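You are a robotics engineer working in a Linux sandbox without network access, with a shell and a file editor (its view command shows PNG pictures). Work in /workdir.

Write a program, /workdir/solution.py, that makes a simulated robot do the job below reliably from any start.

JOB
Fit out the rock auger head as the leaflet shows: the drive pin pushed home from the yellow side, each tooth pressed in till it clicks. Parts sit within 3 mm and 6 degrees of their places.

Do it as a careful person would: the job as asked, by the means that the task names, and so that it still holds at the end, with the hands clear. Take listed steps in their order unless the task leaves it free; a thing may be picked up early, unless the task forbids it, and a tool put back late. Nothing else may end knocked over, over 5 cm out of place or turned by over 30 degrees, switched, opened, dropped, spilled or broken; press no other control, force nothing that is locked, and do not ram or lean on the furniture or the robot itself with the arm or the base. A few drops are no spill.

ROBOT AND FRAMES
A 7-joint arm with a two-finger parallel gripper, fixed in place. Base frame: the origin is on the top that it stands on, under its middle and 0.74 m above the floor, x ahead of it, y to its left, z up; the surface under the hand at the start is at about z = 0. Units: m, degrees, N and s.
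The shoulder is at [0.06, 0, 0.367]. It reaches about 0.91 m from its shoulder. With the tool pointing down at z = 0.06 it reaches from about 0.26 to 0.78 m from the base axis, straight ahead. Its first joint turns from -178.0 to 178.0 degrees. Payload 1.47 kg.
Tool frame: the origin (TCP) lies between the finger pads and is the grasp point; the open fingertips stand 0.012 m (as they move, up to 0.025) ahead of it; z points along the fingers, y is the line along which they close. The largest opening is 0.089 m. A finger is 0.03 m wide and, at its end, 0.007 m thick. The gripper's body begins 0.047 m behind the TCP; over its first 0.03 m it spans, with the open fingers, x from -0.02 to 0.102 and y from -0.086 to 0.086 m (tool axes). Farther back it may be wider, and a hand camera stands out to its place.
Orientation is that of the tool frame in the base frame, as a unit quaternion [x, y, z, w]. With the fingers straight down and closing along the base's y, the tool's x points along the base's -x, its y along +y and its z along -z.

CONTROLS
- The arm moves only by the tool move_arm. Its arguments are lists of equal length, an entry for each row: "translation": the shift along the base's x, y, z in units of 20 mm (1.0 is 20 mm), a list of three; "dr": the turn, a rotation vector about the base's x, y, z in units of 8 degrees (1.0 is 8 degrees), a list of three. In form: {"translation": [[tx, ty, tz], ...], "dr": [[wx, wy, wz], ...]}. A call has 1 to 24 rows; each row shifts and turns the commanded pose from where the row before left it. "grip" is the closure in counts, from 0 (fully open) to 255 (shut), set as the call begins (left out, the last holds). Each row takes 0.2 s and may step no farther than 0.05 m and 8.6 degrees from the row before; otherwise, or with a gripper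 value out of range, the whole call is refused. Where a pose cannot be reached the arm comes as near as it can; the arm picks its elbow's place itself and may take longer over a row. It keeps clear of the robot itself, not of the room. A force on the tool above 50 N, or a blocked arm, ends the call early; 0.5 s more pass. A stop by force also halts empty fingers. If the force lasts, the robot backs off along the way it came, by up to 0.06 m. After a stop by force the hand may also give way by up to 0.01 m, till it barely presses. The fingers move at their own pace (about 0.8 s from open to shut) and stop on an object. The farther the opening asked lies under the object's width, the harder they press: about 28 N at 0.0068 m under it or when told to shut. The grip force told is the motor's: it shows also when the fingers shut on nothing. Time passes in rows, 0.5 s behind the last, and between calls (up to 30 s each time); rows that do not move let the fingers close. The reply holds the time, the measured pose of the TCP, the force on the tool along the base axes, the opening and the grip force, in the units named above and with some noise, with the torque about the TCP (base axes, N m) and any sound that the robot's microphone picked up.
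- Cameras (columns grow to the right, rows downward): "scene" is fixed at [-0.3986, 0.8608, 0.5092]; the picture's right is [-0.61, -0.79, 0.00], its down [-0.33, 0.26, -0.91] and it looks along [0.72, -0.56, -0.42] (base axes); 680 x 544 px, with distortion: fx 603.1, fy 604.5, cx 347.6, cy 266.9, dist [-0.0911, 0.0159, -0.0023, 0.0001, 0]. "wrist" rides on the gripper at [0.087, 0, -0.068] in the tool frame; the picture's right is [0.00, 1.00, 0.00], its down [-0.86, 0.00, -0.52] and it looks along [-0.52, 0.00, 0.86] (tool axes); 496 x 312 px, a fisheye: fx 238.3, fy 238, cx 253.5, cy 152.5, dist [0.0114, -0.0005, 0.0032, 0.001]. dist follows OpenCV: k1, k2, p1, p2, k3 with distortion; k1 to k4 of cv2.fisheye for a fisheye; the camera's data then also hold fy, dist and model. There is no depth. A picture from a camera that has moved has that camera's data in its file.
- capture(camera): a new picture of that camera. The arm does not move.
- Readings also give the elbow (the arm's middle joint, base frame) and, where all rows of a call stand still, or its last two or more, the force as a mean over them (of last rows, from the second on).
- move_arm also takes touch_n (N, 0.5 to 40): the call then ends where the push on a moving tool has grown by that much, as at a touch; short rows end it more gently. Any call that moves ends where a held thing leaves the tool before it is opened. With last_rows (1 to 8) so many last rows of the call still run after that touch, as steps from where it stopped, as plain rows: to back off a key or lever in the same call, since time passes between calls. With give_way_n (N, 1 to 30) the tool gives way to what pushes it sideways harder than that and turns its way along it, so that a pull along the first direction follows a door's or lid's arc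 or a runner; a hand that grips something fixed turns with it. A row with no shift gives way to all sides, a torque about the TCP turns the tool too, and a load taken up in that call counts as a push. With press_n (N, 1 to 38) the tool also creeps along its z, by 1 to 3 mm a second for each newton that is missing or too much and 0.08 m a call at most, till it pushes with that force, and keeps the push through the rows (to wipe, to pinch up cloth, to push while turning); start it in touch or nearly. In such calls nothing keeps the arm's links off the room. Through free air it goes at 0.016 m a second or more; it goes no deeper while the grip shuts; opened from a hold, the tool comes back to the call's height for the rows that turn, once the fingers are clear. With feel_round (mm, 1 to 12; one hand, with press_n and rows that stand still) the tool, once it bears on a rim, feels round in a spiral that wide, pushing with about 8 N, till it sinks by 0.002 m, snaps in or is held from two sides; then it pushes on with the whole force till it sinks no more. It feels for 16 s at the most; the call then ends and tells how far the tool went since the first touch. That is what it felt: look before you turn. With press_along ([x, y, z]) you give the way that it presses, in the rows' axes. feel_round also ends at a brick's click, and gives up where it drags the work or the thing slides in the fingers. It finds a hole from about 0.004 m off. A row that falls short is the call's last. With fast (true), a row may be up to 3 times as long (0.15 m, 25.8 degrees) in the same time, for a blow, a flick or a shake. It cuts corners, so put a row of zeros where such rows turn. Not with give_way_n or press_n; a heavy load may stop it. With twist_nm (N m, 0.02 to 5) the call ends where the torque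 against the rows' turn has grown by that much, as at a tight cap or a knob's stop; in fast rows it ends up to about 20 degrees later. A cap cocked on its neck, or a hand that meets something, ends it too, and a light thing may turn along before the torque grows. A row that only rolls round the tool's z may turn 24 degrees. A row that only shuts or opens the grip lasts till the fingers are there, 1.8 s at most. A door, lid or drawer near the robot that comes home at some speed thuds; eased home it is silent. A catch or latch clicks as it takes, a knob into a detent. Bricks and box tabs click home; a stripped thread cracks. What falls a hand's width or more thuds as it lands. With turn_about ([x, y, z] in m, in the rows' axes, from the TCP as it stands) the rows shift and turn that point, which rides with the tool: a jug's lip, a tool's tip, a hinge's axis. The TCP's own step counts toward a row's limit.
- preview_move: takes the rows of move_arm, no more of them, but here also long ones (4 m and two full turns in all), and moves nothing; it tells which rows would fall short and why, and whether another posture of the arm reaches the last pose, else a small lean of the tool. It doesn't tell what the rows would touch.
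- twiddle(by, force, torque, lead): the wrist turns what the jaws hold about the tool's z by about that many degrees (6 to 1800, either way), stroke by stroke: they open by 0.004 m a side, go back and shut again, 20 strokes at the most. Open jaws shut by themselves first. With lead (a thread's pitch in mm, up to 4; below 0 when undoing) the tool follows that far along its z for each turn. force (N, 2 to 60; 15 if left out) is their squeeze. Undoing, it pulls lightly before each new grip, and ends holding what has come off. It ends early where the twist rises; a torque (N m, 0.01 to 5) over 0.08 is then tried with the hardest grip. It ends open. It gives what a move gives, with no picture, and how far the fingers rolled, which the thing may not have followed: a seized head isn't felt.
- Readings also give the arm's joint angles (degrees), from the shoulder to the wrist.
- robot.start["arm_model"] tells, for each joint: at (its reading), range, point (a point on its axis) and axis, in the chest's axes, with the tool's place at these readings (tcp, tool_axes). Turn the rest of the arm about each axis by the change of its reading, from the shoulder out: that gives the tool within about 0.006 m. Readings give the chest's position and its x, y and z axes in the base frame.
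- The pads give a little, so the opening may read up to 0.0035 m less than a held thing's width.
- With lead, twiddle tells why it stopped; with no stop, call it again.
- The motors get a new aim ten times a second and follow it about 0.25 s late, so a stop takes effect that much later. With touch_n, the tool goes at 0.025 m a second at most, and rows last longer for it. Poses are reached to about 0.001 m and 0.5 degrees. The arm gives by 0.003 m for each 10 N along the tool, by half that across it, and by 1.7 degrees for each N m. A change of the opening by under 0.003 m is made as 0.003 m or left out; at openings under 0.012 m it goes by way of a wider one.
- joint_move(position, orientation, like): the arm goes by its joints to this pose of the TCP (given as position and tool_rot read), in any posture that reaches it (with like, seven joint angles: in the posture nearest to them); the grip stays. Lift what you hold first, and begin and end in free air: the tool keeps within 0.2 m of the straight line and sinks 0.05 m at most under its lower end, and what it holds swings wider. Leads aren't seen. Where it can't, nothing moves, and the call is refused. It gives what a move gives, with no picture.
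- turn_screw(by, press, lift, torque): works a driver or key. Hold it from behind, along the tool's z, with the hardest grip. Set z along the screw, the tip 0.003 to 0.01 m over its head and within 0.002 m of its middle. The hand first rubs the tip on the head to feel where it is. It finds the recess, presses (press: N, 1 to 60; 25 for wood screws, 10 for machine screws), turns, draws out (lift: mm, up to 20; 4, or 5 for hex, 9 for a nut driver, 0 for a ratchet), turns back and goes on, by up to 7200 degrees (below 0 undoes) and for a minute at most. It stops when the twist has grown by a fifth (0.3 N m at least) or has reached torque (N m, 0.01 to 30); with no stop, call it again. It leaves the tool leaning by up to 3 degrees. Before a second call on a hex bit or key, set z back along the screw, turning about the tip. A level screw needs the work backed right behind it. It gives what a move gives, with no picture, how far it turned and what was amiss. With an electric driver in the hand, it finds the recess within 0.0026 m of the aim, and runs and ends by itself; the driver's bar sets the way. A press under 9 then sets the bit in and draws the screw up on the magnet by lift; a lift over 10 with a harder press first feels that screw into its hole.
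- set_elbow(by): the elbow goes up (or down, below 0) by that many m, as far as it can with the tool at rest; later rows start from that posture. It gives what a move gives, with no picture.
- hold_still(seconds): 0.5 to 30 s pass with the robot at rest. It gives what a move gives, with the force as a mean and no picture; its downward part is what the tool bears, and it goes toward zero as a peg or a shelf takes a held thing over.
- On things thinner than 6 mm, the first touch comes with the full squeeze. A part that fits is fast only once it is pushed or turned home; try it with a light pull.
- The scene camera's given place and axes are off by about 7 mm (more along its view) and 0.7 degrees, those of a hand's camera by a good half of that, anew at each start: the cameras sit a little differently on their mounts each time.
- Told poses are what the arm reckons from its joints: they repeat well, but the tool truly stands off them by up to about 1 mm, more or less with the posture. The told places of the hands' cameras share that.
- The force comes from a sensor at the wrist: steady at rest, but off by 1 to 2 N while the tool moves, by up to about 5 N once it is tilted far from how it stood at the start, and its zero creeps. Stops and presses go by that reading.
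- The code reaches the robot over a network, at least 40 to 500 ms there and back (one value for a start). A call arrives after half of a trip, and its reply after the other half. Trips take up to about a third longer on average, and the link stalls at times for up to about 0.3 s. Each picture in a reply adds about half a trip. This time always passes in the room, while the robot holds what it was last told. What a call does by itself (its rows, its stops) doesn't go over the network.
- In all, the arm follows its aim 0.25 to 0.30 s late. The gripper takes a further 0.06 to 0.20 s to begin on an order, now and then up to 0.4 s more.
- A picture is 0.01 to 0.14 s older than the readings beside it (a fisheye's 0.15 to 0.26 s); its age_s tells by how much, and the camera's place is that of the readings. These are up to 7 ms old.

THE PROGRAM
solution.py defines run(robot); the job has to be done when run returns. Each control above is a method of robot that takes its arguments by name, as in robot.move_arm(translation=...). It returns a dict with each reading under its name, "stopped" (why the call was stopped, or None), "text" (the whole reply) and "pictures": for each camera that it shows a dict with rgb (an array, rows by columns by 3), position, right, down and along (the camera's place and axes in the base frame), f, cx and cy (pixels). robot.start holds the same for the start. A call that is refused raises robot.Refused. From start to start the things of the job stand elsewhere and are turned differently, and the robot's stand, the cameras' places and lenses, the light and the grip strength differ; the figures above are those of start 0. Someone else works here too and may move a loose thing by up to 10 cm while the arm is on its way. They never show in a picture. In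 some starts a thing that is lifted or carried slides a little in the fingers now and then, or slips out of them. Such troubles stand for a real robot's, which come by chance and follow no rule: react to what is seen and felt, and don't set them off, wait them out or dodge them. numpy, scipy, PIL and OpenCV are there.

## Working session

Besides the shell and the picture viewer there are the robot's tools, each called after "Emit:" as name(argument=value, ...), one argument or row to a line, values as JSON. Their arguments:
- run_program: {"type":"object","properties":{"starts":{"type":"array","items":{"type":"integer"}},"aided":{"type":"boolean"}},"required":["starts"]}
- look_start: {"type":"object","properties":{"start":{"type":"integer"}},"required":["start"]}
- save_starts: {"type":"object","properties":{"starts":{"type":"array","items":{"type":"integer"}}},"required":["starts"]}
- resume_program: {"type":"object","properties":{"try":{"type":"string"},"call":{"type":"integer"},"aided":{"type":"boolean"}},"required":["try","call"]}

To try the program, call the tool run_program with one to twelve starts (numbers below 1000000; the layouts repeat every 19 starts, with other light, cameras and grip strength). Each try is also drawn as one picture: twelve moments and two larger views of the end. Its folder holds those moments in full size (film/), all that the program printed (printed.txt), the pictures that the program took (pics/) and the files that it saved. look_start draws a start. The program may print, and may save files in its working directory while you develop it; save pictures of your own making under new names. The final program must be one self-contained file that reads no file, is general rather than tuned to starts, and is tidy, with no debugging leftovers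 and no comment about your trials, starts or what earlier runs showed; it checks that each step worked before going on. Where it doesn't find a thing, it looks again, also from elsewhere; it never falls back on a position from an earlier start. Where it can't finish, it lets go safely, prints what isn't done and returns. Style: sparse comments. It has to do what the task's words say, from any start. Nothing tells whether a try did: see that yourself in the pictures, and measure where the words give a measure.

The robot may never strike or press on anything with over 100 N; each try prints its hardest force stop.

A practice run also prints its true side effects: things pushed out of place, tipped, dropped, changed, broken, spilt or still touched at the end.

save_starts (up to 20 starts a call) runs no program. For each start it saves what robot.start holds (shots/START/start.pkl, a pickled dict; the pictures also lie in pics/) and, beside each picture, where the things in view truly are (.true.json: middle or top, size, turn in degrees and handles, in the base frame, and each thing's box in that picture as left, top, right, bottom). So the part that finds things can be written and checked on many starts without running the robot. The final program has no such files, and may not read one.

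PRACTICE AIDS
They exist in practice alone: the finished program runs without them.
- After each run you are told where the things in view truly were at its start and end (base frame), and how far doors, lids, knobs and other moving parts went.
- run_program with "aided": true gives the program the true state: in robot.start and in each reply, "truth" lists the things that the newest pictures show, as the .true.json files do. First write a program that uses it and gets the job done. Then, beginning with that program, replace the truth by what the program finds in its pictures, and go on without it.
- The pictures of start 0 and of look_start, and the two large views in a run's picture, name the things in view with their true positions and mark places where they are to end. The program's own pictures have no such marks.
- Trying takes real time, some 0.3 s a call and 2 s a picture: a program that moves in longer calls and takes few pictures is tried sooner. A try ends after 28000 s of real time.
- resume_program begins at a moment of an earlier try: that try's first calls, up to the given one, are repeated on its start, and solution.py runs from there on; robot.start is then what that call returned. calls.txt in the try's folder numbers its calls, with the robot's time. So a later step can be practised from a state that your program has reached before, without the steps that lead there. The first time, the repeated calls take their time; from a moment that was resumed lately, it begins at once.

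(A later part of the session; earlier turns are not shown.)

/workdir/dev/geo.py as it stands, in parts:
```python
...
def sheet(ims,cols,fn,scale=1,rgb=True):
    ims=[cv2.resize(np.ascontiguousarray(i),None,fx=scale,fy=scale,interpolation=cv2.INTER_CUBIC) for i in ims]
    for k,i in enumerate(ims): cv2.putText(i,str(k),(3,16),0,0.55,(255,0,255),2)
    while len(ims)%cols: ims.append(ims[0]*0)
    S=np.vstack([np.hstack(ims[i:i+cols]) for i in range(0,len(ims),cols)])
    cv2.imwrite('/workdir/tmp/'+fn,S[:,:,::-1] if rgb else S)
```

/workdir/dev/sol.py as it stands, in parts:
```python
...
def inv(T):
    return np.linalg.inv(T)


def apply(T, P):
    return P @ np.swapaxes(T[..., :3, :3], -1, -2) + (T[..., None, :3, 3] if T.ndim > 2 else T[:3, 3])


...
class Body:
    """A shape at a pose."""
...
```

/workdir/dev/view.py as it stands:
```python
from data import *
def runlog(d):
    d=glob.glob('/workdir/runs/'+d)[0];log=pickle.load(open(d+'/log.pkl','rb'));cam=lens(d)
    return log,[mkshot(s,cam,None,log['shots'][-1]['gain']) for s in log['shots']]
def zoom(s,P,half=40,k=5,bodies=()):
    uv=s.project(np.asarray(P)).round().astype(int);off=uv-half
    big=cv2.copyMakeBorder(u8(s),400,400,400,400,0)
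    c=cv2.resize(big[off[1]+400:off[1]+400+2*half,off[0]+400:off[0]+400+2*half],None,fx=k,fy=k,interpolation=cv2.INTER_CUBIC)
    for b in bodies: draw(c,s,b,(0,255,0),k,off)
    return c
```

```bash
cd /workdir; cat runs/012_start15/log.txt
```

```text
  38.2 SURVEY 11
  38.2 PICK collar [0.68 0.32 0.01] lean 0t w56 cost 0.0
  56.3    looked #7 True 1.1mm 0.0deg  11
  69.9    in hand #8 [-0.8  0.3  0.1] [-0.  -0.2 -0. ] 0.62 34 w55.7
  69.9 INSERT collar 0 cost 0.0 short 0
  76.5    in hand #9 [-2.  -0.7  2.1] [ 0.  -1.1  0. ] 0.64 35 w55.7
  76.5    head shift [ 0.11 -0.2   0.  ]
  83.0    touch True p[ 1.1 -0.3 26.2] r[-0.1 -0.2  0.1] F[ 1. -1. -2.] w55.7
  88.0    press 10  p[ 0.1 -1.2 -2.8] r[-0.2 -0.1 -0. ] F[1. 1. 8.] w55.7
  90.4    press 1.5  p[ 0.8 -0.3 -2.7] r[ 0.1 -0.3 -0. ] F[1. 0. 3.] w55.7
  95.2    standing collar #10 -2.1
  95.2 PICK pilot [0.29 0.1  0.04] lean 15s w38 cost 0.4
 102.9    looked #11 True 0.9mm 0.8deg  10
 115.3    in hand #12 [ 2.4  0.1 -1.3] [-0.1 -2.8  0.2] 0.68 80 w38.1
 115.3 INSERT pilot 1 cost 0.0 short 0
 120.0    in hand #13 [ 0.9 -0.4 -2.2] [ 0.2 -1.4 -0.1] 0.81 99 w38.1
 120.0    head shift [ 0.26  0.05 -0.07]
 126.2    touch True p[-1.8  0.6 25.3] r[-0.  0.  0.] F[-2. -1. -5.] w38.1
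 131.1    press 10  p[-2.6 -0.1 19.5] r[ 0.7 -1.  -0.1] F[-2. -0.  4.] w38.1
 136.9    STOPPED stopped in row 5: it sank and bears again, or is held from two sides; the commanded pose is now the measured o [0.54 0.16 0.15] 0.0381
 136.9    press 14 feel p[-3.7  0.2  2.3] r[ 0.4 -1.3 -2.1] F[-1. -1. -2.] w38.1
 139.3    press 1.5  p[-3.7  0.2  2.3] r[ 0.4 -1.3 -2.1] F[-1. -1. -3.] w38.1
 143.9    standing pilot #14 2.8
 143.9 DRIVE pilot 1
 149.3    head shift [ 0.21  0.06 -0.03]
 149.3    standing pilot #15 2.0
 154.9    touch True p[ 0.5  0.4 -0.3] r[ 0.   0.  -0.1] F[ 0. -0.  0.] w0.0
 158.3    press 15  p[-0.1 -0.9 -0.5] r[-0.3  0.1  0.1] F[ 3.  5. 15.] w0.0
 160.7    press 1.5  p[ 0.5  1.6 -0.4] r[ 0.   0.  -0.1] F[ 0. -1.  1.] w0.0
 163.5 PICK pin [0.35 0.2  0.01] lean 78t w16 cost 0.2
 175.2    looked #16 True 1.6mm 0.6deg  9
 188.2    in hand #17 [-0.8  0.1 -0.6] [-0.   1.9 -0. ] 0.89 40 w16.0
 188.2 INSERT pin 2 cost 0.0 short 0
 194.2    in hand #18 [-0.5  0.2 -1.5] [-0.  -4.4 -0. ] 0.89 42 w16.0
 194.2    head shift [-0.12  0.07 -0.32]
 199.7    touch True p[-0.7 -0.5 38.7] r[-0.2  0.2  0. ] F[-0. -0.  0.] w16.0
 204.6    press 10  p[-0.1 -0.2  0. ] r[-0.3  0.1  0.3] F[-0. -0. 10.] w16.0
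 207.0    press 1.5  p[-0.2  0.1  0. ] r[-0.2 -0.1  0.3] F[ 2. -0.  1.] w16.0
 210.4    press 22  p[-0.3  0.1 -0.8] r[-0.6 -1.6  0.3] F[ 0.  1. 22.] w16.0
 212.8    press 1.5  p[ 0.2  0.9 -0.4] r[-0.7 -0.4 -0.3] F[ 2. -2.  2.] w16.0
 217.2    standing pin #19 3.4
 217.2 DRIVE pin 2
 222.4    head shift [-0.37  0.08 -0.22]
 222.4    standing pin #20 None
 228.1    touch True p[ 0.1 -0.4 -0.1] r[0.4 0.  0.2] F[-0. -0.  1.] w0.0
 231.5    press 20  p[-0.9 -0.6 -1.2] r[-0.5 -0.9  0.4] F[-5.  4. 20.] w0.0
 234.9    press 38  p[-1.2 -0.5 -1.6] r[-1.1 -1.7  0.8] F[-12.  10.  39.] w0.0
 237.3    press 1.5  p[-2.7  1.5 -0.9] r[ 0.1 -1.6  0.4] F[-0. -2.  3.] w0.0
 240.2 PICK sleeve [0.43 0.4  0.02] lean 0t w34 cost 0.0
 247.2    looked #21 True 0.9mm 0.0deg  8
 259.8    in hand #22 [-0.8 -0.6  1.1] [-0.  -1.8 -0. ] 0.93 70 w33.6
 259.8 INSERT sleeve 4 cost 0.1 short 0
 265.6    in hand #23 [0.1 1.1 0.2] [0.  1.4 0. ] 0.87 65 w33.6
 265.6    head shift [ 0.41 -0.23 -0.38]
 270.8    touch True p[-0.1 -0.1 25.6] r[ 0.1 -0.4 -0.1] F[ 1.  0. -1.] w33.6
 275.8    press 10  p[0.3 0.  0.1] r[-0.4 -0.1 -0.1] F[-0.  1. 10.] w33.6
 278.2    press 1.5  p[0.2 0.6 0.1] r[-0.3 -0.1  0. ] F[ 1. -2.  3.] w33.6
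 282.6    standing sleeve #24 -0.5
 282.6 PICK sleeve [0.53 0.33 0.02] lean 0t w34 cost 0.0
 292.4    looked #25 True 0.9mm 0.0deg  7
 305.5    in hand #26 [0.3 0.2 1.4] [-0. -2. -0.] 0.84 58 w33.9
 305.5 INSERT sleeve 6 cost 0.1 short 0
 312.9    in hand #27 [-0.6 -0.9  0.2] [0.  1.9 0. ] 0.79 59 w33.9
 312.9    head shift [ 0.11 -0.13 -0.32]
 319.9    touch True p[-0.2 -0.1 -0.4] r[ 0.2 -0.2  0. ] F[-1.  1.  1.] w33.9
 324.5    standing sleeve #28 -1.1
 324.5 PICK sleeve [0.55 0.44 0.02] lean 0t w34 cost 0.0
 339.3    looked #29 True 1.8mm 0.0deg  6
 352.4    in hand #30 [-1.2 -0.1  0.8] [ 0.  -1.9  0. ] 0.93 65 w33.9
 352.4 INSERT sleeve 5 cost 0.1 short 0
 369.5    in hand #31 [ 1.8 -0.3  2.4] [ 0.   4.7 -0. ] 0.83 64 w33.9
 369.5    head shift [-0.08 -0.33 -0.34]
 376.9    touch True p[ 0.   0.5 -0.7] r[-0.  -0.  -0.2] F[-1.  1.  1.] w33.9
 381.4    standing sleeve #32 -0.9
 381.4 PICK sleeve [0.67 0.14 0.02] lean 0t w34 cost 0.1
 388.0    looked #33 True 0.9mm 0.0deg  5
 400.6    in hand #34 [-0.7  0.1  0.7] [ 0.1 -2.   0. ] 0.86 59 w33.6
 400.6 INSERT sleeve 3 cost 0.1 short 0
 409.9    in hand #35 [-0.7  0.3  0.5] [0.  1.9 0. ] 0.87 62 w33.6
 409.9    head shift [ 0.22 -0.38 -0.17]
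 415.2    touch True p[ 0.2 -0.7 26. ] r[-0.1  0.1  0.1] F[ 0. -1. -0.] w33.6
 420.2    press 10  p[ 0.7 -1.  -0. ] r[-0.2  0.3  0.1] F[ 1. -0.  8.] w33.6
 422.6    press 1.5  p[0.9 0.1 0.1] r[-0.5  0.3  0. ] F[-1. -3.  1.] w33.6
 427.0    standing sleeve #36 -0.5
 427.0 PICK tooth [0.45 0.28 0.01] lean 45s w25 cost 0.7
 439.4    looked #37 True 1.6mm 0.1deg  4
 451.9    in hand #38 [ 0.  -0.3  1.3] [-0.   0.4  0. ] 0.62 63 w26.4
 451.9 INSERT tooth 8 cost 0.1 short 0
 458.7    in hand #39 [-0.3  0.1 -0.3] [-0.   0.7  0. ] 0.57 54 w26.4
 458.7    head shift [ 0.22 -0.05 -0.14]
 465.6    touch True p[ 0.2 -0.1  2.1] r[-0.1 -0.1 -0. ] F[1. 0. 0.] w26.4
 470.6    press 10  p[ 0.3 -0.1  1.7] r[-0.5 -0.3  0. ] F[1. 1. 8.] w26.4
 472.9    press 1.5  p[0.  0.5 2. ] r[-0.2 -0.5 -0. ] F[ 1. -1.  1.] w26.4
 476.3    HEARD snap
 476.3    press 22  p[ 0.3  0.4 -0.4] r[-0.3 -2.6  0.8] F[ 0.  2. 19.] w26.4
 478.7    press 1.5  p[ 0.5  0.6 -0.2] r[-0.3 -1.7  0.2] F[ 2. -3.  1.] w26.4
 484.1    standing tooth #40 1.4
 484.1 PICK tooth [ 0.49 -0.1   0.01] lean 60t w25 cost 0.5
 492.3    looked #41 True 2.7mm 1.5deg  3
 504.9    in hand #42 [-0.2  0.1 -1.3] [-0.   6.2 -0. ] 0.36 16 w25.9
 504.9 INSERT tooth 10 cost 0.3 short 0
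 514.2    in hand #43 [-3.4 -0.2  6.6] [ -0.  -11.3  -0. ] 0.68 32 w25.9
 514.2 RECOVER <run_path>.Trouble: the tooth has slid in the fingers
 514.2 INSERT tooth 10 cost 0.5 short 0
 518.4    in hand #44 [ 0.5 -0.2 -0.2] [-0.  -0.4 -0. ] 0.73 35 w25.9
 518.4    head shift [ 0.19 -0.    0.07]
 524.5    touch True p[-0.2 -0.2 13. ] r[0.2 0.  0. ] F[0. 0. 1.] w25.9
 529.5    press 10  p[-0.1  0.4 12.4] r[-0.3 -0.5 -0. ] F[1. 0. 7.] w25.9
 537.1    STOPPED stopped in row 5: it sank and bears again, or is held from two sides; the commanded pose is now the measured o [0.46 0.13 0.17] 0.0259
 537.1    press 14 feel p[ 1.8  0.6 -1.8] r[-0.1 -1.4 -1.9] F[ 1. -0.  1.] w25.9
 539.5    press 1.5  p[ 2.1  0.6 -1.9] r[ 0.  -1.4 -1.9] F[0. 1. 0.] w25.9
 542.9    HEARD snap
 542.9    press 22  p[ 1.9  0.9 -4.2] r[-0.2 -3.9 -2.8] F[-1. -2. 19.] w25.9
 545.3    press 1.5  p[ 2.1  0.6 -3.9] r[-0.3 -3.1 -2.3] F[ 1. -1.  2.] w25.9
 549.9    standing tooth #45 4.1
 549.9 DRIVE tooth 10
 557.3    head shift [-0.15  0.37 -0.1 ]
 557.3    standing tooth #46 2.2
 562.3    touch True p[-0.3 -0.5  0.2] r[ 0.1  0.2 -0. ] F[-1. -1.  1.] w0.0
 565.7    press 20  p[-0.1 -0.5  0. ] r[0.4 0.3 0. ] F[ -5. -10.  21.] w0.0
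 569.1    press 38  p[-0.  -0.5 -0.1] r[0.5 0.4 0.1] F[-10. -19.  38.] w0.0
 571.5    press 1.5  p[-3.2 -6.5 -2.3] r[-0.5  0.4  0.1] F[-0. -2.  2.] w0.0
 574.1 PICK tooth [0.47 0.03 0.01] lean 60t w25 cost 0.5
 581.4    looked #47 True 1.0mm 1.2deg  2
 593.9    in hand #48 [ 0.1 -0.1  0.3] [ 0.  -0.6  0. ] 0.46 24 w25.9
 593.9 INSERT tooth 9 cost 0.4 short 0
 601.2    in hand #49 [ 1.1 -0.3  1.1] [-0.  -0.2 -0. ] 0.68 34 w25.6
 601.2    head shift [ 0.59 -0.01 -0.13]
 606.5    touch True p[ 0.5 -0.3 26.2] r[-0.1  0.2  0.2] F[-0.  0. -2.] w25.6
 611.5    press 10  p[-0.2  0.2  3.4] r[-0.3 -2.2 -0.3] F[-1.  0.  8.] w25.6
 613.9    press 1.5  p[-0.7 -0.2  3.8] r[-0.4 -1.7 -0. ] F[2. 2. 0.] w25.6
 617.4    press 22  p[-0.7  0.6  2.5] r[-0.5 -4.2 -0.8] F[-0. -1. 20.] w25.6
 619.8    press 1.5  p[-0.8  0.1  3.8] r[-0.8 -2.2 -0.4] F[1. 1. 1.] w25.6
 624.2    standing tooth #50 4.8
 624.2 DRIVE tooth 9
 631.8    head shift [-0.33 -0.09 -0.16]
 631.8    standing tooth #51 3.4
 636.7    touch True p[0.  0.4 1.3] r[0.1 0.1 0.1] F[0. 0. 1.] w0.0
 640.0    press 20  p[1.7 1.5 0.5] r[ 0.7 -0.5  0.1] F[-5. -3. 21.] w0.0
 643.4    HEARD snap
 643.4    press 38  p[ 0.4  0.5 -0.3] r[ 0.7 -0.5  0.1] F[-15.  -9.  38.] w0.0
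 645.8    press 1.5  p[-3.1 -1.5  0. ] r[0.2 0.7 0.1] F[1. 1. 3.] w0.0
 648.4 PICK tooth [0.35 0.31 0.01] lean 90s w28 cost 0.3
 659.4    looked #52 True 0.3mm 0.2deg  1
 672.0    in hand #53 [1.5 0.3 1. ] [-0.   2.9 -0.3] 0.69 54 w27.5
 672.0 SETDOWN (array([0.4 , 0.36, 0.01]), np.float64(0.0))
 683.7    in hand #54 [ 1.7 -0.1 -0.5] [-0.   0.7 -0.2] 0.66 54 w27.5
 690.9    touch (3, 0.004) True 4.8
 695.9 PICK tooth [0.4  0.37 0.01] lean 45s w25 cost 0.7
 702.3    looked #56 True 0.4mm 0.5deg  1
 714.9    in hand #57 [-0.1  0.   2.8] [ 0.   1.6 -0. ] 0.72 71 w25.9
 714.9 INSERT tooth 7 cost 0.2 short 0
 720.9    in hand #58 [-0.7 -0.2 -1.3] [-0.  -0.1  0. ] 0.62 61 w25.9
 720.9    head shift [ 0.08  0.15 -0.14]
 727.8    touch True p[ 1.1 -0.   3.2] r[ 0.1 -0.   0.2] F[ 2.  0. -2.] w25.9
 732.8    press 10  p[ 1.2 -0.1  1.9] r[-0.2 -0.1  0.1] F[2. 0. 9.] w25.9
 735.2    press 1.5  p[1.4 0.7 1.9] r[-0.1  0.1  0. ] F[ 1. -2.  2.] w25.9
 738.6    press 22  p[ 0.4 -0.6  0.7] r[ 0.3 -2.2  0.6] F[ 1.  2. 19.] w25.9
 741.0    press 1.5  p[1.6 0.5 1.4] r[-0.1 -0.9 -0. ] F[ 0. -1.  1.] w25.9
 745.5    standing tooth #59 2.5
 745.5 DRIVE tooth 7
 757.3    head shift [ 0.54 -0.45 -1.37]
 757.3    standing tooth #60 2.5
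 762.1    touch True p[-0.4 -0.4  2.9] r[-0.3 -0.1 -0.1] F[-0. -0. -0.] w0.0
 765.5    press 20  p[-1.  -3.   2.6] r[-0.4  0.  -0. ] F[ 2.  6. 20.] w0.0
 769.0    HEARD snap
 769.0    press 38  p[-0.8 -1.6  1.4] r[-0.   0.2  0.1] F[ 4. 15. 37.] w0.0
 771.4    press 1.5  p[1.4 5.  1.5] r[ 0.4 -0.3 -0.2] F[-0. -1.  1.] w0.0
 774.0 END {'collar': 0, 'pilot': 0, 'pin': 0, 'sleeve': 0, 'tooth': 0} cpu 43
```

View /workdir/runs/012_start15/film.png

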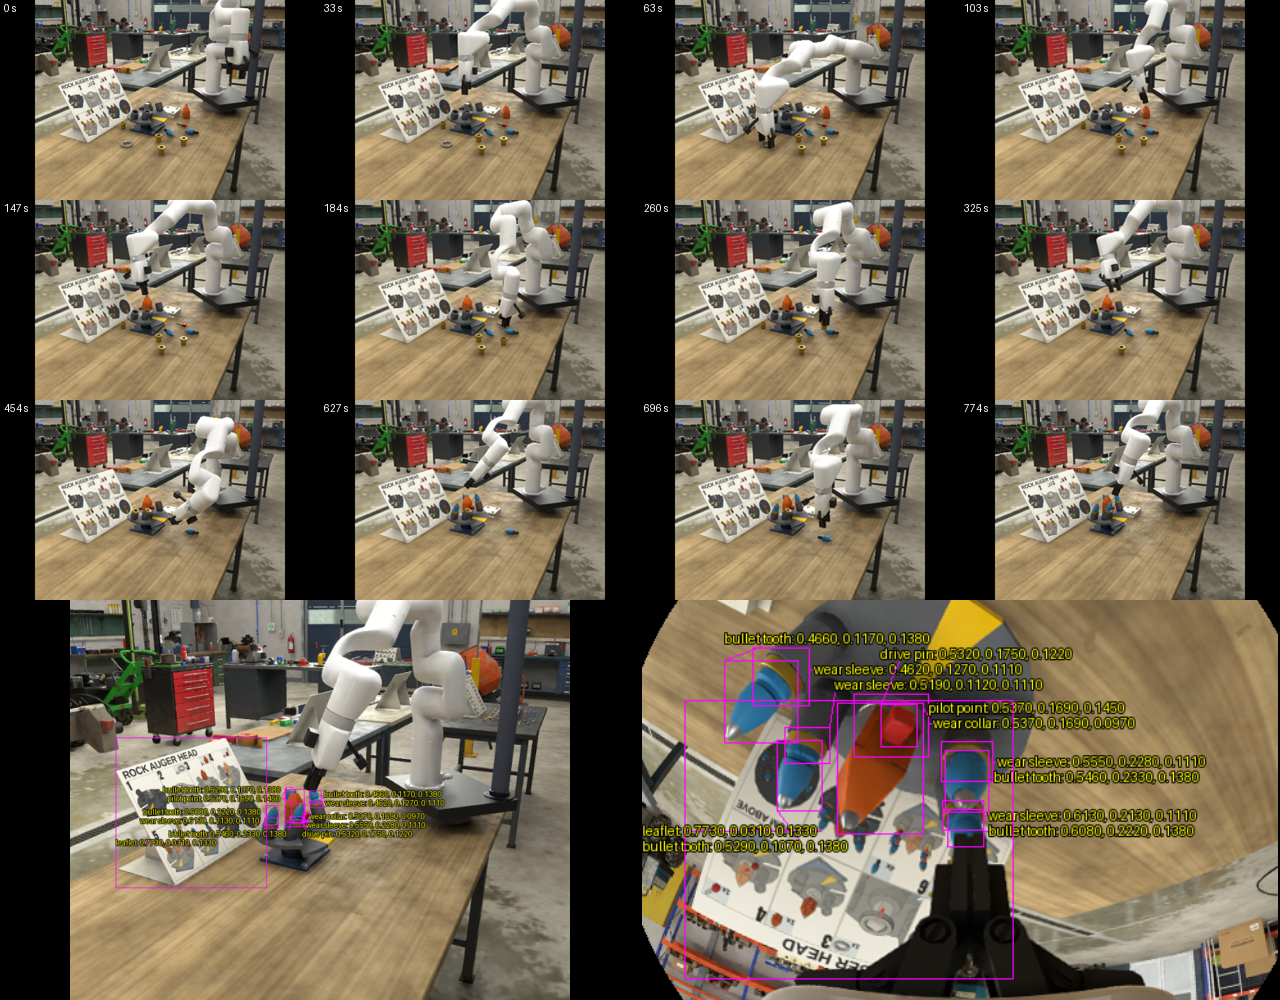

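```bash
cd /workdir/dev; cat > t_hand.py <<'E'
from view import *
log,S=runlog(sys.argv[1]);ims=[]
for i in map(int,sys.argv[2:]):
    d=log['shots'][i];kind,G0=d['held'];s=S[i];b=Body(kind,s.tool@inv(d['G']))
    P=apply(s.tool,np.array([0,0,0.008]))
    ims+=[zoom(s,P,75,2),zoom(s,P,75,2,[b])]
geo.sheet(ims,6,'a.png')
E
python3 t_hand.py 012_start15 8 9 12 13 17 18 30 31 38 39 42 43 48 49 57
```

```text
(no output)
```

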